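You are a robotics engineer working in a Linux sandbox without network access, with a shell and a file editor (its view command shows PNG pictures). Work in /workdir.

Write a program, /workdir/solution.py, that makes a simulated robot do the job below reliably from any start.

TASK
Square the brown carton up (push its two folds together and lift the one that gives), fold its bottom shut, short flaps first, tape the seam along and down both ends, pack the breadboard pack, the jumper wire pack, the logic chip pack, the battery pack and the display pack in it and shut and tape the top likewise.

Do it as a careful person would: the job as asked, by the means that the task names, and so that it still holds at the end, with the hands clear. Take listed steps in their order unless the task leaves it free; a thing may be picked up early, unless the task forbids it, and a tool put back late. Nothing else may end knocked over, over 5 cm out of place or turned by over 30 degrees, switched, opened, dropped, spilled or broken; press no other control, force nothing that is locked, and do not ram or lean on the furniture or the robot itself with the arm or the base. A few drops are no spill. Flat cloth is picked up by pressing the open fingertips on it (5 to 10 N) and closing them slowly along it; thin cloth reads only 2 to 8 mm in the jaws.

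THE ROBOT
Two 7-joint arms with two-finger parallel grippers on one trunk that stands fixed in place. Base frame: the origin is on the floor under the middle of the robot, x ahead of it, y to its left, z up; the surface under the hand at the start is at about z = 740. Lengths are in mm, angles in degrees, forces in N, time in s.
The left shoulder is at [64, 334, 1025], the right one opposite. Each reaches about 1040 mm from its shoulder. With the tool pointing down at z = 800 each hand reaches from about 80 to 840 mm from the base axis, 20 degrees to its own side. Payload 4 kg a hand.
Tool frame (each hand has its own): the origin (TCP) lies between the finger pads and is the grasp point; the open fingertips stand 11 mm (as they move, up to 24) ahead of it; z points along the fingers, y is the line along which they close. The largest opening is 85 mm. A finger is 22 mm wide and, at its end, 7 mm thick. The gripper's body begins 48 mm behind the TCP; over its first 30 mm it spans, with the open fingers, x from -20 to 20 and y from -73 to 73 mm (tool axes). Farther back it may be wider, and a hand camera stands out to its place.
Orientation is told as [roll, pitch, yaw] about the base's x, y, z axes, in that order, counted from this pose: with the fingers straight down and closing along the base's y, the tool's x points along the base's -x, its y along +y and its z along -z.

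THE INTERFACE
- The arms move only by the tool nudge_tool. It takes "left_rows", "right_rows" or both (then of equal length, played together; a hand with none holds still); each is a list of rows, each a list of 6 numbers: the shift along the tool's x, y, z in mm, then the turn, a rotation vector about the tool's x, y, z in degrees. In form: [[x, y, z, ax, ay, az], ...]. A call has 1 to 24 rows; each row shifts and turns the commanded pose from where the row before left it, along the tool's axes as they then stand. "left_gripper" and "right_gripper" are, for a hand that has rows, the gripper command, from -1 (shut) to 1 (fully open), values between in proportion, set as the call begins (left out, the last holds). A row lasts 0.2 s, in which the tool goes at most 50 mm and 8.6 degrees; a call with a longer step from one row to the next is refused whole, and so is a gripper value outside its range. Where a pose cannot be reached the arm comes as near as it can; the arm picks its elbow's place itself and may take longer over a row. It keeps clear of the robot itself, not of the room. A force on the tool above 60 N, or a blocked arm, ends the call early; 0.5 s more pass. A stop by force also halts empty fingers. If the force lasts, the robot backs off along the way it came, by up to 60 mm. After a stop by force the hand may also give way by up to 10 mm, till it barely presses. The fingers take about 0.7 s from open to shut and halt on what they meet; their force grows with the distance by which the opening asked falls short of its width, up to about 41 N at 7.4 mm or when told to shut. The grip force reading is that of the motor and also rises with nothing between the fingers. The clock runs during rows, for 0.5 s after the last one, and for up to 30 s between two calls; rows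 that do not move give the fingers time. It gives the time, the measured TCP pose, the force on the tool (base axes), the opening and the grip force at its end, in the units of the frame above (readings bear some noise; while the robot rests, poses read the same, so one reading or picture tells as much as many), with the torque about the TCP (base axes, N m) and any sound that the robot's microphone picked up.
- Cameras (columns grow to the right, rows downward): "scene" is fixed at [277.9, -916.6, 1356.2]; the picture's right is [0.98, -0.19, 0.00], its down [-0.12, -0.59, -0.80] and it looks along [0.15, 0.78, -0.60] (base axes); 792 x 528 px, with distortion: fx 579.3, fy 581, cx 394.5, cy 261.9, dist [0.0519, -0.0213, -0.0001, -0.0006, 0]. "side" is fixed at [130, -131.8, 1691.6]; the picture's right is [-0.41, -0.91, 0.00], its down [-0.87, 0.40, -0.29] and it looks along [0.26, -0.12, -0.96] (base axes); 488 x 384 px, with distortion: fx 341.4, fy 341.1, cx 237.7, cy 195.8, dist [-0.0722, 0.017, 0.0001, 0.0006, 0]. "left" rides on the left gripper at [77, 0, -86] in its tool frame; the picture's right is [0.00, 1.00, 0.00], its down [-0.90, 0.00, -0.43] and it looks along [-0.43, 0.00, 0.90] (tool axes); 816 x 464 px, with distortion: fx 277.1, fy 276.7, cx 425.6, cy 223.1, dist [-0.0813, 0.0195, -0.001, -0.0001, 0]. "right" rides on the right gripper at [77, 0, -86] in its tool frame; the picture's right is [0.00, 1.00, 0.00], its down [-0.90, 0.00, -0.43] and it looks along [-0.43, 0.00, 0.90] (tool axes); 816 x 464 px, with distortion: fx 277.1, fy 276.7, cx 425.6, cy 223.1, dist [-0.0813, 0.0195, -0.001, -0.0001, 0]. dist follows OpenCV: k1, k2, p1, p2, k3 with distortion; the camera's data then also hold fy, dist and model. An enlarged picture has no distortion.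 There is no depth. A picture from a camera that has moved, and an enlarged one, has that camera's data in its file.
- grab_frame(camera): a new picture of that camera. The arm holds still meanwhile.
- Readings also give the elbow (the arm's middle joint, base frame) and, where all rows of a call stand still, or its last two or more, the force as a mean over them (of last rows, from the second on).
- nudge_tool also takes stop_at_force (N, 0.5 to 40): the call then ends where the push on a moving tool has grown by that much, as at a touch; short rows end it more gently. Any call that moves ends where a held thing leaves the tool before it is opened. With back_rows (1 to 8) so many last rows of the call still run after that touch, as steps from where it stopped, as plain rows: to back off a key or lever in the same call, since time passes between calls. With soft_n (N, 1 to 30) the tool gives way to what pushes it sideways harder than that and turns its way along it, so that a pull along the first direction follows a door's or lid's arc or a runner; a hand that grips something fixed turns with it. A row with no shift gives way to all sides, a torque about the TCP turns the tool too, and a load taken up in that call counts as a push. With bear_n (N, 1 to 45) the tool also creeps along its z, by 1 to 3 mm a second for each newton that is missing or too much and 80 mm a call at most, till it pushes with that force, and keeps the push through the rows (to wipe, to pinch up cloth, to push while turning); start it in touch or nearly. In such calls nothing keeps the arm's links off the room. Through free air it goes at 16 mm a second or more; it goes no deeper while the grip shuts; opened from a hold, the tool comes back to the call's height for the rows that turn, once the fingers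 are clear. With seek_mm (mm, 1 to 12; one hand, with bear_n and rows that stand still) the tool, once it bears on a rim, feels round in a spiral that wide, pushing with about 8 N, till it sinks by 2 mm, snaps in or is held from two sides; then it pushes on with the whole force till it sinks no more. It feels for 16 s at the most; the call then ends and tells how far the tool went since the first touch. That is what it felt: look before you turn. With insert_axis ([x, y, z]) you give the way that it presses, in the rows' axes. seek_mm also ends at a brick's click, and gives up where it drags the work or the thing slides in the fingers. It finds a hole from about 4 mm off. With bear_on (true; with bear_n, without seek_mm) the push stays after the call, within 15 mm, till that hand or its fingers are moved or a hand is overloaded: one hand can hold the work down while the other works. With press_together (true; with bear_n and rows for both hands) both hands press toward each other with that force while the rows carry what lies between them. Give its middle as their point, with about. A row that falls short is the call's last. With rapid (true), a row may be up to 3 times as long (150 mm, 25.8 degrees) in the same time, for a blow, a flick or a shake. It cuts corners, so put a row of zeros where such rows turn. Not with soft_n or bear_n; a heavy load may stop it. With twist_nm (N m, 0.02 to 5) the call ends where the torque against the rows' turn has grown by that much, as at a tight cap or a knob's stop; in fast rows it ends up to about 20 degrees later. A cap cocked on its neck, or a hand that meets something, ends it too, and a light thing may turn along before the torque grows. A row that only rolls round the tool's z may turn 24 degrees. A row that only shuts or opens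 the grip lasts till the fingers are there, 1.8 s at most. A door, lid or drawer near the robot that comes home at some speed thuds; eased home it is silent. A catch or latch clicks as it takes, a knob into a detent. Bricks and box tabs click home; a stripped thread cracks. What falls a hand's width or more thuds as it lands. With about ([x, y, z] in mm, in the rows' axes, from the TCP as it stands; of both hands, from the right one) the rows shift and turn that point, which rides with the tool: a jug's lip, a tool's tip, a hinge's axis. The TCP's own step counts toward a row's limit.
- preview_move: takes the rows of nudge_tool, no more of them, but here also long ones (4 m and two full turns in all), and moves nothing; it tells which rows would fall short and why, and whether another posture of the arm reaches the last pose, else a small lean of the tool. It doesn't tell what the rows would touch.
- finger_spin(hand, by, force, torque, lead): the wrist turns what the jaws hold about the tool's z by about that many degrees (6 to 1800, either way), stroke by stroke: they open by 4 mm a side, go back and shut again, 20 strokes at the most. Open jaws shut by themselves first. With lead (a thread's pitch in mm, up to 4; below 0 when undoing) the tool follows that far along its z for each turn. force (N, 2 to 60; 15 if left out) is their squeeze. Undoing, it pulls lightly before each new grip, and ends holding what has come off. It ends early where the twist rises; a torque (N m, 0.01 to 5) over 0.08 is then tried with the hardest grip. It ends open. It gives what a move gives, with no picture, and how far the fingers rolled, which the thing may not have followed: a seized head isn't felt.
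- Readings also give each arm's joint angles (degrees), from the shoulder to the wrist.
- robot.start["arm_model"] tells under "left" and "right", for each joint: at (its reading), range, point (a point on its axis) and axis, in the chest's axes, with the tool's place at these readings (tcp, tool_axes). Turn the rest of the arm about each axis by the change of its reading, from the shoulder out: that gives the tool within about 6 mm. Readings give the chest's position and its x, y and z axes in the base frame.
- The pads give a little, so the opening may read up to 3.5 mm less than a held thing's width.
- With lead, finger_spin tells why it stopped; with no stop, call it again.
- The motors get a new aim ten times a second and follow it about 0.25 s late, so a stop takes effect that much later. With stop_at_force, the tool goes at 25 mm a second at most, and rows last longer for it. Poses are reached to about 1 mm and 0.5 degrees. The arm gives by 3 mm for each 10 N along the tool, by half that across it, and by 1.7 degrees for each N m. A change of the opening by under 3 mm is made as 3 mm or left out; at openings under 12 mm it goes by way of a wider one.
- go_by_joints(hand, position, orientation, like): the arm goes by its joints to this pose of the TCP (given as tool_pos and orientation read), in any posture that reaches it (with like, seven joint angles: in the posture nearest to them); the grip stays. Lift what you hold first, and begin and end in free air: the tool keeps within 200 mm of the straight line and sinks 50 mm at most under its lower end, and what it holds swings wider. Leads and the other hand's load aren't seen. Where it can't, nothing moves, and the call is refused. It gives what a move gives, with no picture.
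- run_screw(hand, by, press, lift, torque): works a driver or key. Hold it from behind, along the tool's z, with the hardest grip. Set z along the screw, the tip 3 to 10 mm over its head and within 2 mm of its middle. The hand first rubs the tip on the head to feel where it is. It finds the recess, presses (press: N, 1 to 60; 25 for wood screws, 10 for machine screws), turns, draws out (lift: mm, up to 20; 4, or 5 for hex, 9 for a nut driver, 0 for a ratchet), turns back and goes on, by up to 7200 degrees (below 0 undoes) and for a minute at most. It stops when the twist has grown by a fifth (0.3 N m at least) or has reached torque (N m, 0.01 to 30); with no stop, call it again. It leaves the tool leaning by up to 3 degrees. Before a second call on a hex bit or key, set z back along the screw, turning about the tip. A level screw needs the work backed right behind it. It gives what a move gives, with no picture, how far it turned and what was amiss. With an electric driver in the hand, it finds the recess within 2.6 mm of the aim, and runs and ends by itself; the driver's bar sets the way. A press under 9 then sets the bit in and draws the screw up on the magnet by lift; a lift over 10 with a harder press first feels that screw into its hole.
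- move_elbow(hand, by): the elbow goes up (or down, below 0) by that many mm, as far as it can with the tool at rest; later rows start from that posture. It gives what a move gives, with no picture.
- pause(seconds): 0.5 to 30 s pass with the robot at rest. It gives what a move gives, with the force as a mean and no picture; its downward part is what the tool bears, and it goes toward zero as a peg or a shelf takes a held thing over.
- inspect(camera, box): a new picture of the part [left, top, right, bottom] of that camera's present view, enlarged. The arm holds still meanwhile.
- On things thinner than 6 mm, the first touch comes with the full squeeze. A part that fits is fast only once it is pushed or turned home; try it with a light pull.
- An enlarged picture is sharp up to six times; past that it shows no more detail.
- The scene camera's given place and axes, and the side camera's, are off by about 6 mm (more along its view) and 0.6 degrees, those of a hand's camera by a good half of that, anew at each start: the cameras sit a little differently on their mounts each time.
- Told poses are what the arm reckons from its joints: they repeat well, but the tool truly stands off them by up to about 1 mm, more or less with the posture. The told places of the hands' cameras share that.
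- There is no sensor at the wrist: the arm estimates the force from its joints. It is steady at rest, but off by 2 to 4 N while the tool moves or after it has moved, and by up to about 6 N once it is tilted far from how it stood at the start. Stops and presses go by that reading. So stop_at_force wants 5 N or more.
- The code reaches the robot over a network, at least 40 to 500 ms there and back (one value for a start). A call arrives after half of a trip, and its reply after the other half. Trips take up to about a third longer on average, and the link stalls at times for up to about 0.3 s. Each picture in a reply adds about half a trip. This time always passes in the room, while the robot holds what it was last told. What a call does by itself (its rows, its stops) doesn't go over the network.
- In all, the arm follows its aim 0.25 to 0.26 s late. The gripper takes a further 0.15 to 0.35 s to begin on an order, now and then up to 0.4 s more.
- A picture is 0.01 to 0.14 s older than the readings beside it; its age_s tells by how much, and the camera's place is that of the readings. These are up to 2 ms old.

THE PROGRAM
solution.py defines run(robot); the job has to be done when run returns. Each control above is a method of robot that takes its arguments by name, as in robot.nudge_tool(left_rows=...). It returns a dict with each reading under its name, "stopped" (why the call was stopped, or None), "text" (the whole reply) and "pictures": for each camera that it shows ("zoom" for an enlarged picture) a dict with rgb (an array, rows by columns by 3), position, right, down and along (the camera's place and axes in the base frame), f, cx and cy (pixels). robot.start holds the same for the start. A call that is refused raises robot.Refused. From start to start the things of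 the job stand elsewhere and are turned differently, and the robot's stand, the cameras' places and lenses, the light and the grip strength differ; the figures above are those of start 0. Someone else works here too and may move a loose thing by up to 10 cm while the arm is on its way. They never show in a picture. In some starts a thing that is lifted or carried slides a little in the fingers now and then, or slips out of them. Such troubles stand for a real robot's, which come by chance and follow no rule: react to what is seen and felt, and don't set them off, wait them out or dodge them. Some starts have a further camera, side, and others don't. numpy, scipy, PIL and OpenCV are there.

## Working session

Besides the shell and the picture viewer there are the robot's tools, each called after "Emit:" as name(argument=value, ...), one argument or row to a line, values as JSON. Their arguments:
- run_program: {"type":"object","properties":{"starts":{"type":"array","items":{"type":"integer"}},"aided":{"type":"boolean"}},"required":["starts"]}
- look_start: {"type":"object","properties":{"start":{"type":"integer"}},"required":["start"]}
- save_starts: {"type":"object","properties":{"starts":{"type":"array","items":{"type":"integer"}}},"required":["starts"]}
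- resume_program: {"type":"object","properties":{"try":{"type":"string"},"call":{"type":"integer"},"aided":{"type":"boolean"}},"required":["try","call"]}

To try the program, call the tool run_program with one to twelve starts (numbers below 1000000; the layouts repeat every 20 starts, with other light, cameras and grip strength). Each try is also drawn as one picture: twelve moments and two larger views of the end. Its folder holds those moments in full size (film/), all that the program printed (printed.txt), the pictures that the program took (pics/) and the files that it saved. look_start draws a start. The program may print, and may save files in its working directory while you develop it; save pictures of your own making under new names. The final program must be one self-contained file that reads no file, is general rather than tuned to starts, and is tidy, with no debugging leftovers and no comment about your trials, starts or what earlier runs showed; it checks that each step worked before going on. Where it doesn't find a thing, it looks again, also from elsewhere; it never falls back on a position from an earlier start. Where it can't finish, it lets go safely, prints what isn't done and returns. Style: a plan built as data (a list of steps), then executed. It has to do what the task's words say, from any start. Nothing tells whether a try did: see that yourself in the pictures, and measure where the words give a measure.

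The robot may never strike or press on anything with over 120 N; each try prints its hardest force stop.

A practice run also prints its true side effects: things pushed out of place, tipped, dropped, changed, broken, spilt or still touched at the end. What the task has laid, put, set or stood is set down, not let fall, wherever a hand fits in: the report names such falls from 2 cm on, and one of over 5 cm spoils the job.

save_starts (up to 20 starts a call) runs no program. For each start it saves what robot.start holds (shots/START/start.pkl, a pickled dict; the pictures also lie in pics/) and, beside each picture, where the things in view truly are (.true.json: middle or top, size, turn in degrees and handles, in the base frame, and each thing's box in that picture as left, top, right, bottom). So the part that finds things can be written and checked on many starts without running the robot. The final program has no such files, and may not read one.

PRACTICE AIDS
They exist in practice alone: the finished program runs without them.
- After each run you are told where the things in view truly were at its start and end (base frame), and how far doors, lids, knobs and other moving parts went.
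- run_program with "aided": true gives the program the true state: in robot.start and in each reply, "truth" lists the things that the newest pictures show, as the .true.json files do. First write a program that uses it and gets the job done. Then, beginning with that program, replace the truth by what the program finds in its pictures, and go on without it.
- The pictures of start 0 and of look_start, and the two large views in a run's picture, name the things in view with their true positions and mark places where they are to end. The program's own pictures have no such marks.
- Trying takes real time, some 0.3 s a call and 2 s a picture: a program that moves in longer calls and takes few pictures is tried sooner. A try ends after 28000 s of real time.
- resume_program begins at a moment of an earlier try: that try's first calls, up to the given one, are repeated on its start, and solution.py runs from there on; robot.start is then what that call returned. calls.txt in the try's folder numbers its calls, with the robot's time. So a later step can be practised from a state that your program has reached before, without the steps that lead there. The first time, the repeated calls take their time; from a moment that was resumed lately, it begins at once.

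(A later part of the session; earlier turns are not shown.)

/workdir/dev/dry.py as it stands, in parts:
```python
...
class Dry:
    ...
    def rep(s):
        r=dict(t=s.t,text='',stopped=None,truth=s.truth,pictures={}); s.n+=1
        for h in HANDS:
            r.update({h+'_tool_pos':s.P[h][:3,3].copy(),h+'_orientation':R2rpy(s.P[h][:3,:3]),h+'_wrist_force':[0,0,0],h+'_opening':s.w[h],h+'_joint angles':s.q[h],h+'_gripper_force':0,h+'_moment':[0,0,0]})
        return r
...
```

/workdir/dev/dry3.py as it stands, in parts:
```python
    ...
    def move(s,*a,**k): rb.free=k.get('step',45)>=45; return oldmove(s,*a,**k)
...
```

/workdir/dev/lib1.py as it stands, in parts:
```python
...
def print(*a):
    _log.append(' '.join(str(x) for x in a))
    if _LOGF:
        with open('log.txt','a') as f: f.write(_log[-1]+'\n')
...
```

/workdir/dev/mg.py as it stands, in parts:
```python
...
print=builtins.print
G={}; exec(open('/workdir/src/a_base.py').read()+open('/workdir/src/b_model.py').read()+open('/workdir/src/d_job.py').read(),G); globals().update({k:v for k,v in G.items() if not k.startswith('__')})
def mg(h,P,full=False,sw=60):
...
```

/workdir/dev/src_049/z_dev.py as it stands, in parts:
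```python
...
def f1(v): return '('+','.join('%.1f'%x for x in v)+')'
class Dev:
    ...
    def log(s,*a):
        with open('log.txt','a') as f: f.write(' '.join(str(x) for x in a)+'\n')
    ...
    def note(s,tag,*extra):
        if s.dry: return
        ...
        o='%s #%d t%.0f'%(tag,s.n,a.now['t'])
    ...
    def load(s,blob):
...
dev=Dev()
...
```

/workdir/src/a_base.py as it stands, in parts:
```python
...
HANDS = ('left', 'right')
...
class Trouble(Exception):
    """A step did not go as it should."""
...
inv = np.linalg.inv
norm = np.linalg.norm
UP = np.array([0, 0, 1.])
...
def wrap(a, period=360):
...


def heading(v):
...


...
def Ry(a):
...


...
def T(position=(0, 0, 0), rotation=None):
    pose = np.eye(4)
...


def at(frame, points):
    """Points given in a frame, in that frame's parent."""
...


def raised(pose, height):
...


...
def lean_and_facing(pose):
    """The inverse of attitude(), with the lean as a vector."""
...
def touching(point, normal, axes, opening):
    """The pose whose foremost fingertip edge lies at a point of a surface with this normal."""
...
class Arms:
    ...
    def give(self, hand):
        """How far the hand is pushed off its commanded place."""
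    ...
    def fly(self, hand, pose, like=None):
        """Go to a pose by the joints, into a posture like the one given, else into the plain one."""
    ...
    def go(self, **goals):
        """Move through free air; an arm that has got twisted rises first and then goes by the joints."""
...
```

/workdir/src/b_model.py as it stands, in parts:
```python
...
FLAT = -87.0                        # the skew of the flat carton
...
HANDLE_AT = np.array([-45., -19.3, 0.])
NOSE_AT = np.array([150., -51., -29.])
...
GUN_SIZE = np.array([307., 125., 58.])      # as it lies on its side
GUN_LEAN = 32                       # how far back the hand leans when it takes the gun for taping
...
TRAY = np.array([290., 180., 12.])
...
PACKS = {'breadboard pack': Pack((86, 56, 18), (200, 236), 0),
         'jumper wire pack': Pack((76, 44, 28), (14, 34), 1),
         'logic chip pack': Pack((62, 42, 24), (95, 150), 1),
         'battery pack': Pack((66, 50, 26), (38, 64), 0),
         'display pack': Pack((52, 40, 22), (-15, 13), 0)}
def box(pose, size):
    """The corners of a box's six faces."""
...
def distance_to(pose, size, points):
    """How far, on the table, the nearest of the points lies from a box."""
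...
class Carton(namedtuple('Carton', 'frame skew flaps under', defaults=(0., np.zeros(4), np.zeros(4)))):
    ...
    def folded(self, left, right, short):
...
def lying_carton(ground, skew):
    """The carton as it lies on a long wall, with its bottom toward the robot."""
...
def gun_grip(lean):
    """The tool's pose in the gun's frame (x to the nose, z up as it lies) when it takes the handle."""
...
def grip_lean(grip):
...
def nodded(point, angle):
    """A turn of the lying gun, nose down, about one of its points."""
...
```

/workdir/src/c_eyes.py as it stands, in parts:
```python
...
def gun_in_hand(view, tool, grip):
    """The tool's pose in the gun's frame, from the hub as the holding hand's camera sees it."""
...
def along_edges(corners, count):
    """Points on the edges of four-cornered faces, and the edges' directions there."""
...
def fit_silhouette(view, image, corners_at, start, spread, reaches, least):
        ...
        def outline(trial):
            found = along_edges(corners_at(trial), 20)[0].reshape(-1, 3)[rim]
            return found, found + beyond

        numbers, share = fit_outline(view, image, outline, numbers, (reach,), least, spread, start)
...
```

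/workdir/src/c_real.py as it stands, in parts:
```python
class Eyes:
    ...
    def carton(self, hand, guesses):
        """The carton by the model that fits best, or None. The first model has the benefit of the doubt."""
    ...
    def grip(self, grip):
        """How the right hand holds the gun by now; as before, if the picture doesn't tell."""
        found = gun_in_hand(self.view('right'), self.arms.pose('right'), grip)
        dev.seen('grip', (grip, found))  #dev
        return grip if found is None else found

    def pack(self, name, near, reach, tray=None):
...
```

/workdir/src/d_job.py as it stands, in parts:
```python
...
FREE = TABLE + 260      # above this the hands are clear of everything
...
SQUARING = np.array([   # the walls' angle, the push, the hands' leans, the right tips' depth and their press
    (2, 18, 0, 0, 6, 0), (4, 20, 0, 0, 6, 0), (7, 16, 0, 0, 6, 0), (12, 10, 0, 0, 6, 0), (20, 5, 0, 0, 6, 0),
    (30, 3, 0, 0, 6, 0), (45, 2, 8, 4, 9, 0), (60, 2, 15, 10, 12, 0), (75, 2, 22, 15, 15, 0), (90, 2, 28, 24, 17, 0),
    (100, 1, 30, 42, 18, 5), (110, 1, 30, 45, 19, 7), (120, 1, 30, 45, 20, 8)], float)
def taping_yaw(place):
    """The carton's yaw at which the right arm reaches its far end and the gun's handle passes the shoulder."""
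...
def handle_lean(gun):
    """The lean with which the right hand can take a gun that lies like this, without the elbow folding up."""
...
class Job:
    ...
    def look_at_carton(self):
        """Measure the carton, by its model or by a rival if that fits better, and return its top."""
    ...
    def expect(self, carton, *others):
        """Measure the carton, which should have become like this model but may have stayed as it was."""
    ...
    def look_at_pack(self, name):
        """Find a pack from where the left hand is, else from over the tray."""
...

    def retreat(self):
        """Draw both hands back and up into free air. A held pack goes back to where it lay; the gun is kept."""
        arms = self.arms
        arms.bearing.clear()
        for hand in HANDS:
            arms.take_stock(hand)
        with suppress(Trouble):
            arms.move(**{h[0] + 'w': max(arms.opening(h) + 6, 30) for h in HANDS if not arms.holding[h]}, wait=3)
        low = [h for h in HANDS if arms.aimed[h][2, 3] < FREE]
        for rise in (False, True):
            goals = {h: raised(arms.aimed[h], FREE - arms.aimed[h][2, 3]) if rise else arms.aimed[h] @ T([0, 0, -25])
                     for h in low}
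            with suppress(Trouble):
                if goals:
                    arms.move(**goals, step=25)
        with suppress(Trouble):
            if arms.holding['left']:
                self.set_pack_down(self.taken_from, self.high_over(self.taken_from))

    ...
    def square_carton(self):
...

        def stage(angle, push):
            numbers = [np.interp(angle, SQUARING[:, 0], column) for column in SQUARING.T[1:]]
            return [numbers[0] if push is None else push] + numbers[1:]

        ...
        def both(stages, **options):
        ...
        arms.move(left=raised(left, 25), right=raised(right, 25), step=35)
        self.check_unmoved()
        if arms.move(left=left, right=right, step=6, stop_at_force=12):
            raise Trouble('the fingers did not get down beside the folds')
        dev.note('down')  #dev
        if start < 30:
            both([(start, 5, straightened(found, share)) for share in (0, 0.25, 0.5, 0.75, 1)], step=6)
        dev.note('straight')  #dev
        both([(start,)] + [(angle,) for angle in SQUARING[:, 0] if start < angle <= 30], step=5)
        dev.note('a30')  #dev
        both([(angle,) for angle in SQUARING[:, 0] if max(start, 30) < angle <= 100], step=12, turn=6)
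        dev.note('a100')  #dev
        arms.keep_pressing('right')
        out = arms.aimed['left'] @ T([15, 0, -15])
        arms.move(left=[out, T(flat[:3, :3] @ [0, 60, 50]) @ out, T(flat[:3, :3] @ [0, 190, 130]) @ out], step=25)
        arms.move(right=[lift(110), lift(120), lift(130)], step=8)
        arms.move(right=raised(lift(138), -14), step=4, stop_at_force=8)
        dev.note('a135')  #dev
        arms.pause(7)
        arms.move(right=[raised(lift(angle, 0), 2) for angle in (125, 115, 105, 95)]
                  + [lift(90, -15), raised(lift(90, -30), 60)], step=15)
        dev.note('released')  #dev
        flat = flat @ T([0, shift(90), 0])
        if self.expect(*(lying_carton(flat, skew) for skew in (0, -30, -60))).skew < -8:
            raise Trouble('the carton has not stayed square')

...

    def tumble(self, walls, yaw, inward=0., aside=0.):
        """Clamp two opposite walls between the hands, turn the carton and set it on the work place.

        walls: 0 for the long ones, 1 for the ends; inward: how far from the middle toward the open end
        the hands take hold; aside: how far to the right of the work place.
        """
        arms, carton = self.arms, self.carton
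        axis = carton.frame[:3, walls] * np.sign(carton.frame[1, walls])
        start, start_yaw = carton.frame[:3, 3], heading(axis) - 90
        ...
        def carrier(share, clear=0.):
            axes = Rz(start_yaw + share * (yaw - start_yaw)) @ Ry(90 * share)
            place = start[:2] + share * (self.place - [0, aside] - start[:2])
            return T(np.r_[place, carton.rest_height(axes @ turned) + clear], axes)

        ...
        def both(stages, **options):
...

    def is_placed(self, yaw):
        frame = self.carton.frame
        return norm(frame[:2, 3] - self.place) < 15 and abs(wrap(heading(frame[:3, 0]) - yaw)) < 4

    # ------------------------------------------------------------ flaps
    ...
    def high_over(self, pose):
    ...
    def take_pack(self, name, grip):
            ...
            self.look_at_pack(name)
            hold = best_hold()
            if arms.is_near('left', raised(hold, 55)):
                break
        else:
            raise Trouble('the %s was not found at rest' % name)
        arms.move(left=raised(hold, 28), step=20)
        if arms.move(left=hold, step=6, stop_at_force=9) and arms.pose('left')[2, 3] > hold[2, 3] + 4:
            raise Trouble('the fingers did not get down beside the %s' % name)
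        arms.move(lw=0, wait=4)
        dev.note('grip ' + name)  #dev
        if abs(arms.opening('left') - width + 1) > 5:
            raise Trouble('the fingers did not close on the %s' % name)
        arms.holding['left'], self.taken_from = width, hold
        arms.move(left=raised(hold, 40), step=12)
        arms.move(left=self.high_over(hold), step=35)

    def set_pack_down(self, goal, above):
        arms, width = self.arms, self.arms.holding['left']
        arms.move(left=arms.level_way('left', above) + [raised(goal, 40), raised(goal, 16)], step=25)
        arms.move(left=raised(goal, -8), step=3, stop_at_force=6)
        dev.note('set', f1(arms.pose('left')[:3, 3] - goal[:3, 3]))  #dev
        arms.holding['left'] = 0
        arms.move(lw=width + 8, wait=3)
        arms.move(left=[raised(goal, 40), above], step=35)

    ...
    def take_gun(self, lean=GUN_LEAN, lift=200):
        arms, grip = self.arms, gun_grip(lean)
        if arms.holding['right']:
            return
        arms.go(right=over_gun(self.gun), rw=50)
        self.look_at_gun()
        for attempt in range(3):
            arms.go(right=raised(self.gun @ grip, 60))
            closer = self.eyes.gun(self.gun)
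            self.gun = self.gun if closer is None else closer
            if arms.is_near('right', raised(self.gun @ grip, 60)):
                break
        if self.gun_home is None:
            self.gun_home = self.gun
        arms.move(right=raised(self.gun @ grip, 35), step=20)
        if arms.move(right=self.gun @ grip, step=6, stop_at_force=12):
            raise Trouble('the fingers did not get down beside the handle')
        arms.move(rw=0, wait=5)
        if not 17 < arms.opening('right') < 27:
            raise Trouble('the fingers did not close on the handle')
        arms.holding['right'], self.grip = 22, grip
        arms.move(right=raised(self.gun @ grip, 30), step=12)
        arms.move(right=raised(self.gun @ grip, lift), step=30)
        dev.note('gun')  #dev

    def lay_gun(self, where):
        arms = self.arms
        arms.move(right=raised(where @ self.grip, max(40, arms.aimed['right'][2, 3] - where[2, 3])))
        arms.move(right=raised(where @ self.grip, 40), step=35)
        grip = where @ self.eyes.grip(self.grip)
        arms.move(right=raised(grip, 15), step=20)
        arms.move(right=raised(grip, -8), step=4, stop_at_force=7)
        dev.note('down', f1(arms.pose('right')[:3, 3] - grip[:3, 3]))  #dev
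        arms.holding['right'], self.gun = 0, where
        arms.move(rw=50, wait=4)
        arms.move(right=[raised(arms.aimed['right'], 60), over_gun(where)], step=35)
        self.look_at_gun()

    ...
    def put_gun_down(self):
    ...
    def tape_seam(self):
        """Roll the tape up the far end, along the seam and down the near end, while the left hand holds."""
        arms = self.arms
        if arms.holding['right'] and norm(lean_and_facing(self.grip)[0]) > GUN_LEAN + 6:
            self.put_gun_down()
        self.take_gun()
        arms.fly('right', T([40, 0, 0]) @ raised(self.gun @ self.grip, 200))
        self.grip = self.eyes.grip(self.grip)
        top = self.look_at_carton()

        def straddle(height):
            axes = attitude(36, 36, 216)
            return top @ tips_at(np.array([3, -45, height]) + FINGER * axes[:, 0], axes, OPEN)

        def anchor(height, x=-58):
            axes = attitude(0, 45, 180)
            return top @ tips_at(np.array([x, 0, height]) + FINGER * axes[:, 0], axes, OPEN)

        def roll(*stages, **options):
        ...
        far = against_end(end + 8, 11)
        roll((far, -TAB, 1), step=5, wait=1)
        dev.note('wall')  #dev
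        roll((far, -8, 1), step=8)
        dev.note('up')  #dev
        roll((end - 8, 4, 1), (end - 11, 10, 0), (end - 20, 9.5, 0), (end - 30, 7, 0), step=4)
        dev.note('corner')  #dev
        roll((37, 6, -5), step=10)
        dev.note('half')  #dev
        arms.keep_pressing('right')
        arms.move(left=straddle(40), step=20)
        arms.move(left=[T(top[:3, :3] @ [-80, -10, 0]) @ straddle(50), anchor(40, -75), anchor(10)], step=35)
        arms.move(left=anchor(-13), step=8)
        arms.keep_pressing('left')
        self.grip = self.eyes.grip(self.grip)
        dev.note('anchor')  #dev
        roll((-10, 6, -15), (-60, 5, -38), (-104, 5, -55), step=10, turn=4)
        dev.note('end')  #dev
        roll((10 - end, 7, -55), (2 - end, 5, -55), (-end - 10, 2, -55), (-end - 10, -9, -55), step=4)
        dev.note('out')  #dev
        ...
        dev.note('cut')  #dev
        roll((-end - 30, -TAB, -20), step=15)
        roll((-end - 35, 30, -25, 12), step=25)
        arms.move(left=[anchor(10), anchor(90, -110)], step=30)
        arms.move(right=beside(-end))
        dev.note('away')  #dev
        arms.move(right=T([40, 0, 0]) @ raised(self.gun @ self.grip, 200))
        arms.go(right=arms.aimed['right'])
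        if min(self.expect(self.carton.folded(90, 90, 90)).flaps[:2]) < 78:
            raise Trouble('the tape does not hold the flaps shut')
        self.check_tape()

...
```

```bash
cd /workdir && for d in runs/051_* runs/049_* runs/047_*; do grep -h -m1 -E "^a30 " $d/log.txt | sed -E "s|^a30 #[0-9]+ t[0-9]+|${d:5}|; s/ w44//g; s/C\(.*\)y//"; done | cut -c1-120; grep -h -A6 -m1 "^a30" runs/051_start13/log.txt | cut -c1-200; grep -B3 -A3 "leant" runs/049*/log.txt runs/051_start5/log.txt| grep -v "hardest\|heard" | cut -c1-150 | head -40
```

```text
051_start12 |l d(2.1,7.5,-1.2) F(1,11,1) |r d(0.3,-5.2,1.4) F(-2,-7,1) | -98 t6 lw=14
051_start13 |l d(1.0,7.8,0.0) F(1,11,2) |r d(1.4,-5.4,0.7) F(0,-10,-0) | -86 t11 lw=2
051_start16 |l d(-0.4,7.1,-0.5) F(-2,9,1) |r d(1.6,-5.5,1.7) F(1,-11,3) w45 | lw=15
051_start17 |l d(-1.0,7.3,-0.3) F(-2,12,4) |r d(1.9,-4.9,1.3) F(4,-8,1) w45 | -77 t6 lw=13
051_start18 |l d(-0.0,7.1,-1.1) F(1,11,2) |r d(1.0,-5.1,2.4) F(0,-10,-1) | lw=14
051_start23 |l d(-0.8,4.7,-0.9) F(-1,7,2) |r d(0.8,-2.3,1.4) F(-0,-6,-0) w45 | -80 t1 lw=26
051_start24 |l d(1.7,7.4,0.6) F(-2,12,2) |r d(1.1,-5.6,1.2) F(0,-8,0) | -85 t6 lw=14
051_start27 |l d(0.5,6.5,-1.5) F(-1,12,4) w45 |r d(1.3,-5.9,2.7) F(0,-9,1) | -84 t6 lw=15
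051_start30 |l d(-0.6,7.1,0.0) F(-2,11,4) |r d(2.5,-5.0,-0.0) F(0,-8,-0) | lw=14
051_start5 |l d(-1.4,6.0,-0.9) F(-4,8,1) |r d(1.2,-5.8,3.1) F(4,-6,1) | -68 t7 lw=12
049_start1 |l d(2.6,6.8,-0.4) F(-0,12,4) |r d(0.8,-6.4,1.0) F(3,-9,-0) | lw=12
049_start11 |l d(-0.3,6.0,0.0) F(-2,10,4) |r d(1.9,-6.1,2.5) F(3,-6,-0) | -79 t8 lw=12
049_start14 |l d(3.3,5.3,-1.6) F(1,8,2) |r d(-0.8,-2.7,1.5) F(-1,-7,1) | lw=24
049_start15 |l d(2.0,7.3,-0.5) F(1,11,3) w45 |r d(0.5,-4.3,1.1) F(-0,-8,2) | lw=15
049_start19 |l d(3.3,8.0,-0.8) F(2,11,1) |r d(0.2,-4.9,-0.3) F(-2,-10,0) | -98 t7 lw=12
049_start2 |l d(0.5,7.9,0.1) F(-2,12,4) |r d(1.1,-4.9,1.1) F(1,-10,0) w45 | -85 t6 lw=14
049_start3 |l d(-0.2,6.5,-0.1) F(-2,12,5) |r d(0.5,-5.2,1.5) F(2,-10,0) | lw=14
049_start5 |l d(-1.1,5.6,-1.0) F(-4,8,1) |r d(2.6,-4.9,0.9) F(5,-7,1) | -68 t7 lw=14
049_start6 |l d(2.0,6.1,-1.1) F(2,13,1) |r d(-0.0,-6.3,2.2) F(-2,-9,1) | lw=15
049_start7 |l d(0.4,6.4,-0.2) F(-2,10,4) |r d(1.3,-5.5,1.8) F(2,-9,1) w45 | -84 t6 lw=14
047_start0 |l d(1.8,6.9,0.0) F(-2,8,3) |r d(0.5,-5.9,1.4) F(-0,-10,1) | lw=13
047_start10 |l d(-0.6,7.5,-0.4) F(-1,12,3) |r d(0.8,-5.1,0.6) F(0,-11,1) | lw=14
047_start11 |l d(0.1,6.0,0.1) F(-3,12,3) |r d(0.6,-6.0,2.2) F(4,-7,-2) | -79 t7 lw=14
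047_start14 |l d(2.9,8.0,-0.1) F(2,11,4) |r d(-2.4,-3.7,2.1) F(-2,-8,0) | lw=12
047_start4 |l d(1.2,6.5,0.2) F(-4,12,5) |r d(0.8,-6.1,2.3) F(-0,-8,2) | lw=13
047_start5 |l d(-2.4,4.6,-0.8) F(-4,7,1) |r d(3.0,-6.3,1.6) F(4,-7,0) | -64 t8 lw=11
047_start8 |l d(1.0,6.8,0.4) F(0,10,3) |r d(1.7,-5.6,0.3) F(1,-10,2) | lw=15
047_start9 |l d(0.4,6.6,-0.2) F(-0,9,2) |r d(1.2,-5.7,2.1) F(0,-8,-0) | lw=16
a30 #35 t81 |l d(1.0,7.8,0.0) F(1,11,2) w44 |r d(1.4,-5.4,0.7) F(0,-10,-0) w44 | C(476,-191,762)y-86 t11 lw=2
  TXT#36 stopped in row 10 (left hand): the force on the tool passed its limit at 65 N (the readings are from after the stop); the commanded pose is now the measured one
TROUBLE the arm was stopped: stopped in row 10 (left hand): the force on the tool passed its limit at 65 N (the readings are from after the stop); the commanded pose is now the measured one ['square_c
trouble #36 t84 |l d(0.0,0.0,0.0) F(-2,8,-0) w44 |r d(0.0,0.0,0.0) F(1,6,1) w44 | C(481,-223,751)y-85 t4 lw=44 [41.3, 49.9, 3.3, 88.5, -27.9, 33.6, -110.2] [6.3, 26.6, 11.7, 102.8, 15.0, 49.9, -92.0]
  carton #43 0 of 0.30/0.88 at (476.6,-312.1) yaw 7.5 moved (-5.1,-49.3) skew -86.7 flaps [ 4. -4.  0. -0.] err (-14.4,-31.1,-22.3)
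  carton #46 0 of 0.31/0.89 at (476.8,-311.3) yaw 7.5 moved (-4.9,-48.5) skew -86.7 flaps [ 4. -4.  0. -0.] err (-14.2,-30.3,-22.3)
  carton #49 0 of 0.38/0.94 at (479.3,-283.2) yaw 8.1 moved (-2.4,-20.4) skew -86.7 flaps [ 4. -4.  0. -0.] err (-11.7,-2.2,-22.3)
runs/049_start5/log.txt-clamped #49 t104 |l d(-1.5,6.0,-0.5) F(-4,9,0) w41 |r d(3.2,-8.3,-0.4) F(5,-10,0) w40 | C(478,-274,742)y-68 t0
runs/049_start5/log.txt-  J#51 left [  16   73   -9   60  121  -95 -121]
runs/049_start5/log.txt-turned #51 t109 |l d(4.1,7.7,-0.7) F(3,14,-1) w41 |r d(-0.5,-6.4,-1.0) F(-0,-13,-2) w41 | C(344,-221,880)y-101 t90
runs/049_start5/log.txt:  TXT#52 the left forearm leant on something, up to 4 N
runs/049_start5/log.txt-  TXT#53 stopped in row 3 (left hand): the held thing left the tool; the commanded pose is now the measured one
runs/049_start5/log.txt-set #54 t112 |l d(0.5,-0.2,-0.1) F(1,-0,-4) w40 |r d(-0.1,-0.3,0.2) F(2,2,-1) w40 | C(342,-222,861)y-100 t90
runs/049_start5/log.txt-TROUBLE go_by_joints was refused: it found no way there; nothing moved ['stand_bottom_up:1243', 'check_turned:1239', 'expect:1
--
runs/049_start5/log.txt-  J#68 left [-14  70 -67 112 -71  -6 169]
runs/049_start5/log.txt-clamped #68 t143 |l d(3.1,7.0,-0.3) F(-0,14,1) w40 |r d(1.7,-7.9,-0.5) F(-2,-14,1) w41 | C(345,-222,861)y-100 t90
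runs/049_start5/log.txt-turned #70 t151 |l d(4.1,7.5,-1.4) F(1,14,-2) w40 |r d(-0.5,-7.0,-0.9) F(1,-14,-0) w41 | C(419,-236,913)y-101 t179
runs/049_start5/log.txt:  TXT#71 the left wrist leant on something, up to 5 N
runs/049_start5/log.txt-set #72 t153 |l d(1.2,-0.2,0.5) F(1,-1,-3) w39 |r d(-1.3,-0.0,0.3) F(-2,1,-1) w40 | C(417,-236,895)y-100 t180
runs/049_start5/log.txt-  carton #76 0 of 0.82/0.97 0.11/0.66 at (415.8,-234.9) yaw -10.6 moved (-0.2,0.1) skew 0.2 flaps [-3. -0.  0.  0.] err (-1.2,
runs/049_start5/log.txt-== 3 fold the short bottom flaps (after call 77, t161)
--
runs/049_start7/log.txt-  carton #407 0 of 0.80/0.97 at (387.8,-287.8) yaw -50.8 moved (0.3,-0.1) skew 1.0 flaps [90. 90. 90. 90.] err (-0.7,-0.8,0.8)
runs/049_start7/log.txt-straddle #411 t839 |l d(1.1,-0.8,10.6) F(-5,2,13) w86 |r d(-0.4,-0.2,0.7) F(-1,-2,-6) w22 M-0.18 R(544.5,-150.0,132.4) | C(339
runs/049_start7/log.txt-  grip #414 (1.1,-0.9,-17.2) lean 37.7
runs/049_start7/log.txt:  TXT#415 the right upper arm leant on something, up to 30 N
runs/049_start7/log.txt-free #415 t847 |l d(1.1,-0.3,10.5) F(-5,1,12) w86 |r d(0.8,-0.5,0.3) F(0,-2,-3) w22 M0.11 R(0.5,128.6,-44.8) | C(339,-228,787)
runs/049_start7/log.txt:  TXT#416 the right upper arm leant on something, up to 8 N
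runs/049_start7/log.txt-wall #416 t849 |l d(1.9,-2.1,10.4) F(-2,1,13) w86 |r d(0.7,1.4,1.5) F(0,3,-3) w22 M0.82 R(1.0,117.4,-44.6) | C(338,-231,787)y3
--
runs/051_start5/log.txt-clamped #168 t328 |l d(-6.4,1.3,-0.4) F(-14,-1,2) w40 |r d(9.8,-0.7,0.6) F(15,2,-2) w40 | C(372,-172,861)y-144 t90
runs/051_start5/log.txt-  J#170 left [  19   73   -8   63  116  -91 -118]
runs/051_start5/log.txt-turned #170 t333 |l d(-3.4,9.0,-0.6) F(-10,9,-2) w40 |r d(6.1,-4.2,-0.2) F(10,-6,-2) w40 | C(432,-159,868)y-179 t90
runs/051_start5/log.txt:  TXT#171 the left forearm leant on something, up to 5 N
runs/051_start5/log.txt-set #172 t335 |l d(1.0,0.8,-0.1) F(0,-0,-3) w40 |r d(-0.4,-1.2,1.1) F(2,3,1) w39 | C(428,-159,849)y-97 t91
runs/051_start5/log.txt-  carton #178 0 of 0.63/0.95 0.11/0.83 at (416.9,-234.7) yaw -96.9 moved (0.9,0.3) skew -0.8 flaps [90. 90. 90. 90.] err (-1.1
runs/051_start5/log.txt-== 8 turn the carton on its bottom (after call 179, t354)
```

```bash
cd /workdir && cat dev/tumj.py; python3 dev/tumj.py '051*' l | cut -c1-200; cat dev/dry3.py
```

```text
import sys,glob,re
for d in sorted(glob.glob('/workdir/runs/'+sys.argv[1])):
    try: L=open(d+'/log.txt').read(); J={(int(l.split()[0]),l.split()[1]):l.split()[2:] for l in open(d+'/joints.txt')}
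    except OSError: continue
    cl=[int(x) for x in re.findall(r'^clamped #(\d+)',L,re.M)]; se=[int(x) for x in re.findall(r'^turned #(\d+)',L,re.M)]
    for h in sys.argv[2]:
        print(d.split('/')[-1][-7:],h,' || '.join(' '.join(J[c,h][i] for i in(2,4,5))+' > '+' '.join(J[s,h][i] for i in(2,4,5)) for c,s in zip(cl,se)))
start12 l -50 29 -11 > -66 -7 78 || 33 -12 -40 > -8 117 -91 || -74 -47 -21 > -26 -53 75
start13 l -38 17 -31 > -71 -2 78 || 32 -13 -39 > -8 117 -91 || -71 -50 -16 > -25 -54 74
start16 l -36 8 -44 > -69 -4 71 || 9 131 44 > -49 151 -68 || -78 -42 -32 > -25 -56 71
start17 l -35 1 -57 > -71 -2 70 || 8 131 45 > -50 153 -68 || -77 -42 -30 > -26 -55 70
start18 l -34 16 -43 > -76 3 71 || 8 132 45 > -49 151 -68 || -78 -47 -28 > -24 -57 71
start23 l -39 6 -46 > -68 -6 70 || 5 132 47 > -50 152 -68 || -78 -46 -29 > -26 -56 70
start24 l -28 10 -36 > -75 1 70 || 26 -24 -37 > -100 32 67 || -66 -27 -20 > -35 -49 65
start27 l -31 7 -40 > -72 -2 70 || 24 -28 -37 > -100 31 67 || -66 -25 -23 > -36 -48 64
start30 l -38 3 -52 > -68 -6 70 || 6 142 48 > -49 152 -68 || -78 -42 -31 > -26 -55 70
_start5 l -24 -6 -51 > -77 4 77 || 30 -17 -40 > -8 116 -91 || -73 -45 -21 > -26 -53 74
"""dry3.py layouts [code]: the whole job on an ideal robot with ideal eyes; prints the least margins per place in the code"""
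import os; os.environ['OMP_NUM_THREADS']=os.environ['OPENBLAS_NUM_THREADS']='1'
from dry import *
import traceback,linecache
SRC=''.join(open('/workdir/src/%s.py'%n).read() for n in('a_base','b_model','c_view','c_eyes','c_real','d_job','e_run','z_dev')); LINES=SRC.split('\n')
LAY=pickle.load(open('/workdir/dev/layouts.pkl','rb'))
def boxgap(S,P,size):
    q=abs((S[:,:3]-P[:3,3])@P[:3,:3])-np.array(size)/2; d=np.linalg.norm(np.maximum(q,0),axis=1)+np.minimum(q.max(1),0)-S[:,3]; return d.min(),int(d.argmin())
def one(start,code=''):
    os.makedirs('/tmp/dry%d'%start,exist_ok=True); os.chdir('/tmp/dry%d'%start); open('log.txt','w')
    G={'__name__':'sol','print':lambda *a:None}; exec(SRC,G); L=LAY[start]['L']; ed=LAY[start]['edges']; W={}; dev=G['dev']
    def tp(n,off=90): return T(L[n]['centre'],Rz(L[n]['yaw']+off))
    world=dict(gun=tp('red tape gun',0)); tray=tp('black goods tray'); F=tp('brown carton'); F[2,3]=740
    class Eyes:
        def __init__(s,arms): s.arms=arms; s.looked=None
        def survey(s): return ed[0],ed[1],tray,G['lying_carton'](F,-87),world['gun']
        def carton(s,hand,g): s.arms.pause(.5); s.looked=s.arms.now['t']; return g[0]
        def just_looked(s): return s.looked==s.arms.now['t']
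        def carton_has_moved(s,c): return False
        def tape(s,*a): return True
        def gun(s,near): world['gun']=near; return near
        def grip(s,g):
            l=np.linalg.norm(G['lean_and_facing'](g)[0]); return G['gun_grip'](G.get('SLID',36) if l>25 else l)
        def pack(s,n,near,reach,tray=None): return tp(n)
        def pack_in_hand(s,n,h): return h
    G['Eyes']=Eyes; exec(code,G)
    oldmove=G['Arms'].move
    def move(s,*a,**k): rb.free=k.get('step',45)>=45; return oldmove(s,*a,**k)
    G['Arms'].move=move
    def tag():
        fs=[f for f in traceback.extract_stack() if f.filename=='<string>' and f.name not in('call','move','move_one','both','roll','run','carry_out','go','fly','expect','check_turned','<listcomp>')]
        return '%s:%d'%(fs[-1].name,fs[-1].lineno)+('/%d'%dev.k if fs[-1].name in('tumble','look_at_carton') else '')
    def warn(kind,m,lim,info=''):
        if m<lim:
            k=(tag(),kind)
            if k not in W or m<W[k][0]: W[k]=(m,info)
    NH=len(col.hand(50)); fing=np.array([i%14<6 and i<28 for i in range(NH+14)])
    class Dry_(Dry):
        def nudge_tool(s,**a):
            job=dev.job; lastw=dict(s.w)
            for h in HANDS:
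                if h+'_gripper' in a: s.w[h]=42.5*(a[h+'_gripper']+1)
                if s.w[h]<1 and s.P[h][2,3]<800 and lastw[h]>30: s.w[h]=22 if h=='right' else lastw[h]-14
            for k in range(len(a.get('left_rows',a.get('right_rows')))):
                moved=False
                for h in HANDS:
                    r=a.get(h+'_rows',[0]*99)[k]
                    if np.any(np.abs(r)>1e-6):
                        assert np.linalg.norm(r[:3])<=50 and np.linalg.norm(r[3:])<=8.6
                        s.P[h]=s.P[h]@T(r[:3],Rot.from_rotvec(r[3:],degrees=True).as_matrix()); warn(h[0]+'-joint',s.track(h),2,s.q[h].round().astype(int).tolist()); moved=True
                        warn(h[0]+'-jump',-s.jump,-40,s.q[h].round().astype(int).tolist())
                s.t+=.2
                if not moved: continue
                A={h:col.arm(h,s.P[h],s.q[h],s.w[h]) for h in HANDS}; B=dict(A)
                if job.arms.holding['right']: B['right']=np.vstack([A['right'],col.put(col.gun(),s.P['right']@inv(job.grip))])
                g=col.gap(B['left'],B['right']); warn('hands',g[0],8,[g[1].round().tolist()]+[s.q[h].round().astype(int).tolist() for h in HANDS])
                t=tag()
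                if job.arms.holding['right']: warn('gun-own',col.gap(B['right'][len(A['right']):],np.vstack([A['right'][-7:],col.limb(np.array([64,-334,740.]),np.array([64,-334,1025.]),46)]))[0],45)
                for h in HANDS:
                    S=B[h]; body=A[h][~fing]
                    warn(h[0]+'-table',(body[:,2]-body[:,3]).min()-740,6)
                    d=(np.cos(np.radians(36))*(ed[0]+340-S[:,0])+np.sin(np.radians(36))*(S[:,2]-740)-S[:,3])+999*((S[:,1]<-400)|(S[:,2]-S[:,3]>1005)); warn(h[0]+'-leaflet',d.min(),0,int(d.argmin()))
                    if 'pack' not in t:
                        warn(h[0]+'-tray',*boxgap(S,tray,(290,180,12))[:1],4)
                    for n,p in G['PACKS'].items():
                        if n not in job.packed and not('pack' in t and n==[m for m in G['PACKS'] if m not in job.packed][0]): g=boxgap(S,tp(n),p.size); warn(h[0]+'-pack',g[0],4,g[1])
                    if not job.arms.holding['right'] and 'gun' not in t:
                        g=col.gap(S,col.put(col.gun(),world['gun'])); warn(h[0]+'-gun',g[0],10,g[1].round().tolist())
                    if s.free and job.carton is not None and dev.k>1:
                        c=job.carton.corners(); u=np.linspace(0,1,9)[:,None,None,None]; v=np.linspace(0,1,4)[:,None,None]
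                        P=(c[:,0]+u*(c[:,1]-c[:,0])+v*(c[:,3]-c[:,0])).reshape(-1,3); g=col.gap(S,np.c_[P,0*P[:,0]]); warn(h[0]+'-carton',g[0],4)
            s.t+=.8; return s.rep()
    Dry_.__name__='Dry'; rb=Dry_(start); rb.G=G
    try: G['run'](rb)
    except SystemExit: pass
    log=open('log.txt').read()
    return start,W,rb.t,log[log.find('TROUBLE'):] if 'TROUBLE' in log else '',dev.job.place
if __name__=='__main__':
    from multiprocessing import Pool
    starts=range(20) if sys.argv[1]=='all' else [int(x) for x in sys.argv[1].split(',')]
    R=Pool(2).starmap(one,[(s,sys.argv[2] if len(sys.argv)>2 else '') for s in starts]); K={}
    for s,W,t,tr,pl in R:
        if tr: print(s,tr)
        for k,v in W.items(): K.setdefault(k,[]).append((v[0],s,v[1]))
    print('times',[int(r[2]) for r in R])
    for k,v in sorted(K.items(),key=lambda kv:int(kv[0][0].split(':')[1].split('/')[0])):
        v.sort(key=lambda x:x[0]); print(*k,'|',LINES[int(k[0].split(':')[1].split('/')[0])-1].strip()[:38],'|','n=%d'%len(v),' '.join('%d:%.0f'%(s,m) for m,s,i in v[:5]),v[0][2])
```

```bash
cd /workdir && mkdir -p dev/src_051 && cp src/*.py dev/src_051/ && python3 - <<'E'
import re
def sub(f,a,b,n=1):
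    s=open(f).read(); assert s.count(a)>=1,(f,a); 
    if n==1: assert s.count(a)==1,(f,a,s.count(a))
    open(f,'w').write(s.replace(a,b))
# gun_in_hand back to a single start
s=open('src/c_eyes.py').read(); old=open('dev/src_049/c_eyes.py').read()
pat=re.compile(r'def gun_in_hand.*?\n\n\ndef along_edges',re.S)
s=pat.sub(lambda m:pat.search(old).group(0),s); open('src/c_eyes.py','w').write(s)
sub('src/c_real.py','''        """How the right hand holds the gun by now; as before, if the picture doesn't tell."""''','''        """How the right hand holds the gun by now; None if that is far from how it did."""''')
sub('src/c_real.py','''        return grip if found is None else found
''','''        return found
''')
J='src/d_job.py'
sub(J,'''    def lay_gun(self, where):
        arms = self.arms
        arms.move(right=raised(where @ self.grip, max(40, arms.aimed['right'][2, 3] - where[2, 3])))
        arms.move(right=raised(where @ self.grip, 40), step=35)
        grip = where @ self.eyes.grip(self.grip)
        arms.move(right=raised(grip, 15), step=20)
        arms.move(right=raised(grip, -8), step=4, stop_at_force=7)
        dev.note('down', f1(arms.pose('right')[:3, 3] - grip[:3, 3]))  #dev
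        arms.holding['right'], self.gun = 0, where
''','''    def check_grip(self):
        """Measure how the gun sits in the fingers."""
        grip = self.eyes.grip(self.grip)
        if grip is not None:
            self.grip = grip
        if grip is None or grip_lean(grip) > GUN_LEAN + 14:
            raise Trouble('the tape gun has turned in the fingers')

    def lay_gun(self, where):
        """Lower the gun till it touches. If it hangs nose down, let it down the rest of the way round its nose."""
        arms = self.arms

        def sag():
            return max(grip_lean(self.grip) - handle_lean(where) - 8, 0)

        def propped(angle):
            return where @ nodded(NOSE_AT, angle) @ nodded(HANDLE_AT, sag() - angle) @ self.grip

        height = max(40, arms.aimed['right'][2, 3] - where[2, 3])
        arms.move(right=[raised(propped(0), height), raised(propped(0), min(height, 200))])
        grip = self.eyes.grip(self.grip)
        if grip is not None:
            self.grip = grip
            arms.move(right=[raised(propped(sag()), rise) for rise in (40, 20)], step=30)
        arms.move(right=raised(propped(0), -8), step=4, stop_at_force=7)
        left_over = arms.pose('right')[2, 3] - propped(0)[2, 3]
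        dev.note('laid', f1([left_over, sag()]))  #dev
        if left_over > 10:
            angle = np.degrees(np.arcsin(min(left_over / 185, 1)))
            arms.move(right=[raised(arms.aimed['right'], 10), raised(propped(angle), 10)], step=20)
            arms.move(right=[propped(a) for a in np.linspace(angle, -3, 8)], step=5, stop_at_force=15)
            dev.note('eased', f1([arms.pose('right')[2, 3] - propped(0)[2, 3]]))  #dev
        arms.holding['right'], self.gun = 0, where
''')
sub(J,'''        if arms.holding['right'] and norm(lean_and_facing(self.grip)[0]) > GUN_LEAN + 6:
            self.put_gun_down()
        self.take_gun()
        arms.fly('right', T([40, 0, 0]) @ raised(self.gun @ self.grip, 200))
        self.grip = self.eyes.grip(self.grip)
        top = self.look_at_carton()
''','''        if arms.holding['right']:
            self.put_gun_down()
        self.look_at_carton()
        if not self.is_placed(taping_yaw(self.place)):
            self.tumble(0, taping_yaw(self.place) + 90, turn=0)
        self.take_gun()
        arms.fly('right', T([40, 0, 0]) @ raised(self.gun @ self.grip, 200))
        self.check_grip()
        top = self.look_at_carton()
        if not self.is_placed(taping_yaw(self.place), 1.5):
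            raise Trouble('the carton is not at the work place')
''')
sub(J,'''        self.grip = self.eyes.grip(self.grip)
        roll((end + 8''','''        self.check_grip()
        arms.sounds.clear()
        roll((end + 8''')
sub(J,'''        dev.note('half')  #dev
''','''        dev.note('half')  #dev
        if not any('rip' in sound for sound in arms.sounds):
            raise Trouble('the tape has not caught')
''')
sub(J,'''        self.grip = self.eyes.grip(self.grip)
        dev.note('anchor')''','''        self.check_grip()
        dev.note('anchor')''')
sub(J,'''        if min(self.expect(self.carton.folded(90, 90, 90)).flaps[:2]) < 78:
            raise Trouble('the tape does not hold the flaps shut')
''','''        if min(self.expect(self.carton.folded(90, 90, 90)).flaps[:2]) < 65:
            raise Trouble('the tape does not hold the flaps shut')
        self.carton = self.carton.folded(90, 90, 90)
''')
sub(J,'''    def is_placed(self, yaw):
        frame = self.carton.frame
        return norm(frame[:2, 3] - self.place) < 15 and abs(wrap(heading(frame[:3, 0]) - yaw)) < 4
''','''    def is_placed(self, yaw, slack=1.):
        frame = self.carton.frame
        return norm(frame[:2, 3] - self.place) < 15 * slack and abs(wrap(heading(frame[:3, 0]) - yaw)) < 4 * slack
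''')
sub(J,'''    def tumble(self, walls, yaw, inward=0., aside=0.):''','''    def tumble(self, walls, yaw, inward=0., aside=0., turn=90.):''')
sub(J,'''@ Ry(90 * share)''','''@ Ry(turn * share)''')
sub(J,'''        arms, grip = self.arms, gun_grip(lean)
        if arms.holding['right']:
            return
''','''        arms, grip = self.arms, gun_grip(lean)
        if arms.holding['right']:
            return
''')
sub(J,'''        low = [h for h in HANDS if arms.aimed[h][2, 3] < FREE]
        for rise in (False, True):
            goals = {h: raised(arms.aimed[h], FREE - arms.aimed[h][2, 3]) if rise else arms.aimed[h] @ T([0, 0, -25])
                     for h in low}
''','''        low = [h for h in HANDS if self.below_free_air(h) > 0]
        for rise in (False, True):
            goals = {h: raised(arms.aimed[h], self.below_free_air(h)) if rise else arms.aimed[h] @ T([0, 0, -25]) for h in low}
''')
sub(J,'''    def retreat(self):
''','''    def below_free_air(self, hand):
        """How far a hand has to rise to be clear of everything, with the gun if it holds that."""
        pose = self.arms.aimed[hand]
        if hand == 'right' and self.arms.holding[hand]:
            return FREE - 70 - box(pose @ inv(self.grip), GUN_SIZE)[..., 2].min()
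        return FREE - pose[2, 3]

    def retreat(self):
''')
# packs
sub(J,'''            raise Trouble('the fingers did not get down beside the %s' % name)
        arms.move(lw=0, wait=4)''','''            self.draw_pack_clear(name, inv(self.packs[name]) @ hold)
            raise Trouble('the fingers did not get down beside the %s' % name)
        arms.move(lw=0, wait=4)''')
sub(J,'''    def set_pack_down(self''','''    def draw_pack_clear(self, name, grip):
        """Press on a pack and slide it to the nearest spot that leaves room for the fingers beside it."""
        arms, (_, width, height) = self.arms, PACKS[name].size
        arms.move(left=raised(arms.aimed['left'], 90), step=25)
        self.packs.clear()
        for other in PACKS:
            if other not in self.packed:
                self.look_at_pack(other)
        pack = self.packs[name]
        body = at(pack, along_edges(box(T(), PACKS[name].size)[-1:], 8)[0].reshape(-1, 3))
        fingers = at(pack, [(x, side * (width / 2 + out), 0) for x in (-16, -5, 5, 16) for out in (7, 16) for side in (-1, 1)])
        in_tray = distance_to(self.tray, TRAY, pack[:3, 3]) < 0
        others = [(pose, PACKS[other].size) for other, pose in self.packs.items() if other != name]
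        others += [] if in_tray else [(self.tray, TRAY)]

        def merit(shift):
            points = np.r_[fingers + shift, body + shift, body + shift / 2]
            room = min([4] + [distance_to(pose, size, points) for pose, size in others])
            rim = (TRAY[:2] / 2 - abs(at(inv(self.tray), body + shift)[:, :2])).min() if in_tray else 9
            return room + min(rim - 6, 0) - 0.08 * norm(shift)

        shift = max(np.mgrid[-48:49:4, -48:49:4, :1].reshape(3, -1).T, key=merit)
        dev.note('drag', shift, merit(shift), merit(0 * shift))  #dev
        if shift.any():
            press = pack @ touching([0, 0, height / 2 - 4], UP, grip[:3, :3], width - 18)
            arms.go(left=self.high_over(press), lw=width - 18)
            arms.move(left=raised(press, 25))
            arms.move(left=press, step=6)
            dev.note('press')  #dev
            arms.move(left=T(shift * (1 + 3 / norm(shift))) @ press, step=4)
            dev.note('dragged')  #dev
            arms.move(left=raised(arms.aimed['left'], 60), step=20)
            self.packs[name] = T(shift) @ pack

    def set_pack_down(self''')
# squaring
sub(J,'''    (2, 18, 0, 0, 6, 0), (4, 20, 0, 0, 6, 0), (7, 16, 0, 0, 6, 0), (12, 10, 0, 0, 6, 0), (20, 5, 0, 0, 6, 0),
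    (30, 3, 0, 0, 6, 0), (45, 2,''','''    (2, 22, 0, 0, 6, 0), (4, 25, 0, 0, 6, 0), (7, 22, 0, 0, 6, 0), (12, 16, 0, 0, 6, 0), (20, 10, 0, 0, 6, 0),
    (30, 6, 0, 0, 6, 0), (45, 2,''')
sub(J,'''        both([(start,)] + [(angle,) for angle in SQUARING[:, 0] if start < angle <= 30], step=5)
        dev.note('a30')  #dev
        both([(angle,) for angle in SQUARING[:, 0] if max(start, 30) < angle <= 100], step=12, turn=6)
''','''        self.carton, self.rivals = lying_carton(flat, -60), [lying_carton(flat, skew) for skew in (FLAT, -30, 0)]
        both([(start,)] + [(angle,) for angle in SQUARING[:, 0] if start < angle <= 30], step=5)
        dev.note('a30')  #dev
        if start < 45:
            both([(45,)], step=8)
            dev.note('a45')  #dev
            if (arms.give('left') - arms.give('right')) @ flat[:3, 1] > 22:
                both([(30, 3), (12, 3), (start, 3), (start, -7)], step=8)
                self.carton, self.rivals = lying_carton(flat, FLAT), [self.carton]
                raise Trouble('the flat carton has not opened')
        both([(angle,) for angle in SQUARING[:, 0] if max(start, 45) < angle <= 100], step=12, turn=6)
''')
E
grep -n "def expect" -A6 src/d_job.py; grep -n "eyes.grip" src/*.py
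```

```text
113:    def expect(self, carton, *others):
114-        """Measure the carton, which should have become like this model but may have stayed as it was."""
115-        self.carton, self.rivals = carton, [self.carton, *others]
116-        self.look_at_carton()
117-        return self.carton
118-
119-    def check_unmoved(self):
src/d_job.py:593:        grip = self.eyes.grip(self.grip)
src/d_job.py:611:        grip = self.eyes.grip(self.grip)
```

```bash
cd /workdir && python3 - <<'E'
import glob,re,pickle,numpy as np
for d in sorted(glob.glob('runs/051_*')):
    st=pickle.load(open(d+'/state_1.pkl','rb')); p=st['job']['place']; ty=-56-.15*(p[0]-420)+.17*(p[1]+240)
    o=[]
    for l in open(d+'/log.txt'):
        m=re.match(r'  carton #.* at \(([-\d.]+),([-\d.]+)\) yaw ([-\d.]+)',l)
        if m: last=[float(x) for x in m.groups()]
        if l.startswith('straddle'): o.append('(%.0f,%.0f,%.1f)'%(last[0]-p[0],last[1]-p[1],last[2]-ty))
    print(d[9:],p.round(),'%.0f'%ty,*o)
E
```

```text
start12 [ 420. -235.] -55 (-2,2,-0.4) (-3,4,-0.2)
start13 [ 420. -235.] -55 (-1,2,0.2) (-2,2,0.4)
start16 [ 385. -235.] -50 (-1,3,0.3)
start17 [ 385. -235.] -50 (-2,2,0.6) (-3,4,0.7)
start18 [ 385. -235.] -50 (-2,3,-0.1) (-4,4,0.3)
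start23 [ 385. -235.] -50 (-2,4,-0.4) (-4,6,-0.8) (-3,6,-0.6) (-2,5,-0.6)
start24 [ 385. -279.] -57 (-2,3,-0.1) (-3,4,0.2)
start27 [ 385. -278.] -57 (-2,3,0.3) (-3,4,0.3) (-2,2,0.5)
start30 [ 385. -235.] -50 (-3,2,0.5) (-13,1,-4.7) (-13,0,-4.6) (-2,2,0.0) (-12,2,-3.8)
start5 [ 416. -235.] -55 (-1,2,0.2) (-4,4,0.2) (-4,4,0.2) (-2,3,0.3)
```

```bash
cd /workdir && python3 - <<'E'
def sub(f,a,b):
    s=open(f).read(); assert s.count(a)==1,(f,a,s.count(a)); open(f,'w').write(s.replace(a,b))
sub('src/d_job.py','''        self.carton, self.rivals = lying_carton(flat, -60), [lying_carton(flat, skew) for skew in (FLAT, -30, 0)]
''','''        self.carton, *self.rivals = (model(skew) for skew in (-60, FLAT, -30, 0))
''')
sub('src/d_job.py','''                self.carton, self.rivals = lying_carton(flat, FLAT), [self.carton]
''','''                self.carton, *self.rivals = model(FLAT), model(-60)
''')
sub('src/d_job.py','''        flat = flat @ T([0, shift(90), 0])
        if self.expect(*(lying_carton(flat, skew) for skew in (0, -30, -60))).skew < -8:
''','''        if self.expect(*(lying_carton(flat @ T([0, shift(90), 0]), skew) for skew in (0, -30, -60))).skew < -8:
''')
sub('src/d_job.py','''        def stage(angle, push):''','''        def model(skew):
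            return lying_carton(flat @ T([0, shift(89 + skew), 0]), skew)

        def stage(angle, push):''')
sub('dev/dry3.py',"            s.t+=.8; return s.rep()","            s.t+=.8; r=s.rep(); r['text']+='\\nheard: rip'; return r")
E
time ./py dev/dry3.py all "SLID=36" | grep -v "jump\|-carton" | sed 's/\[\[.*//' | cut -c1-190
```

```text
times [720, 668, 724, 675, 736, 725, 686, 741, 742, 729, 734, 718, 720, 715, 693, 722, 732, 728, 727, 747]
tumble:1269/8 r-joint | both([(carrier(0, above), 35), (carrie | n=15 5:-0 1:-0 9:-0 12:0 13:0 [-68, 25, -18, 123, -48, 71, 175]
tumble:1269/8 l-joint | both([(carrier(0, above), 35), (carrie | n=9 9:-2 3:2 8:2 10:2 14:2 [29, 38, 1, 121, -108, 48, 177]
tumble:1279/8 l-tray | both([(carrier(1), 3), (carrier(1, 20) | n=2 4:1 7:2 
tumble:1279/8 l-pack | both([(carrier(1), 3), (carrier(1, 20) | n=1 4:3 26
lay_gun:1555 r-joint | arms.move(right=[raised(propped(0), he | n=1 0:-6 [-110, 95, -104, 110, -91, -73, 181]
lay_gun:1559 r-joint | arms.move(right=[raised(propped(sag()) | n=1 0:-8 [-114, 97, -100, 111, -89, -66, 183]
lay_gun:1560 r-joint | arms.move(right=raised(propped(0), -8) | n=1 0:-9 [-114, 94, -91, 111, -89, -57, 184]
lay_gun:1570 r-joint | arms.move(right=[raised(arms.aimed['ri | n=1 0:-8 [-114, 95, -98, 111, -90, -64, 183]
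tape_seam:1647 hands | roll((end + 8, -TAB, 1), step=25) | n=3 7:4 0:5 4:6 
tape_seam:1650 hands | roll((far, -TAB, 1), step=5, wait=1) | n=3 7:5 0:6 4:6 
tape_seam:1652 hands | roll((far, -8, 1), step=8) | n=2 7:7 0:8 
tape_seam:1654 hands | roll((end - 8, 4, 1), (end - 11, 10, 0 | n=2 7:7 0:8 
tape_seam:1667 gun-own | roll((-10, 6, -15), (-60, 5, -38), (-1 | n=19 7:17 0:17 4:18 16:22 10:22 
tape_seam:1669 gun-own | roll((10 - end, 7, -55), (2 - end, 5,  | n=20 7:17 0:17 4:17 16:21 17:21 
tape_seam:1672 gun-own | roll((near, -9, -55), step=4, wait=1) | n=20 7:22 0:22 4:22 16:25 17:25 
tape_seam:1674 gun-own | roll((near, -TAB, -55), step=6) | n=19 7:25 0:25 4:25 16:28 17:28 
tape_seam:1676 gun-own | roll((near - 6, -TAB, -42), (-1 - end, | n=19 7:28 0:29 4:29 16:35 17:35 
tape_seam:1679 gun-own | roll((-end - 35, 30, -25, 12), step=25 | n=11 7:21 4:22 0:23 14:30 16:30 
tape_seam:1680 gun-own | arms.move(left=[anchor(10), anchor(90, | n=11 7:21 4:22 0:23 14:30 16:30 
real	2m5.291s
user	3m41.401s
sys	0m4.556s
```

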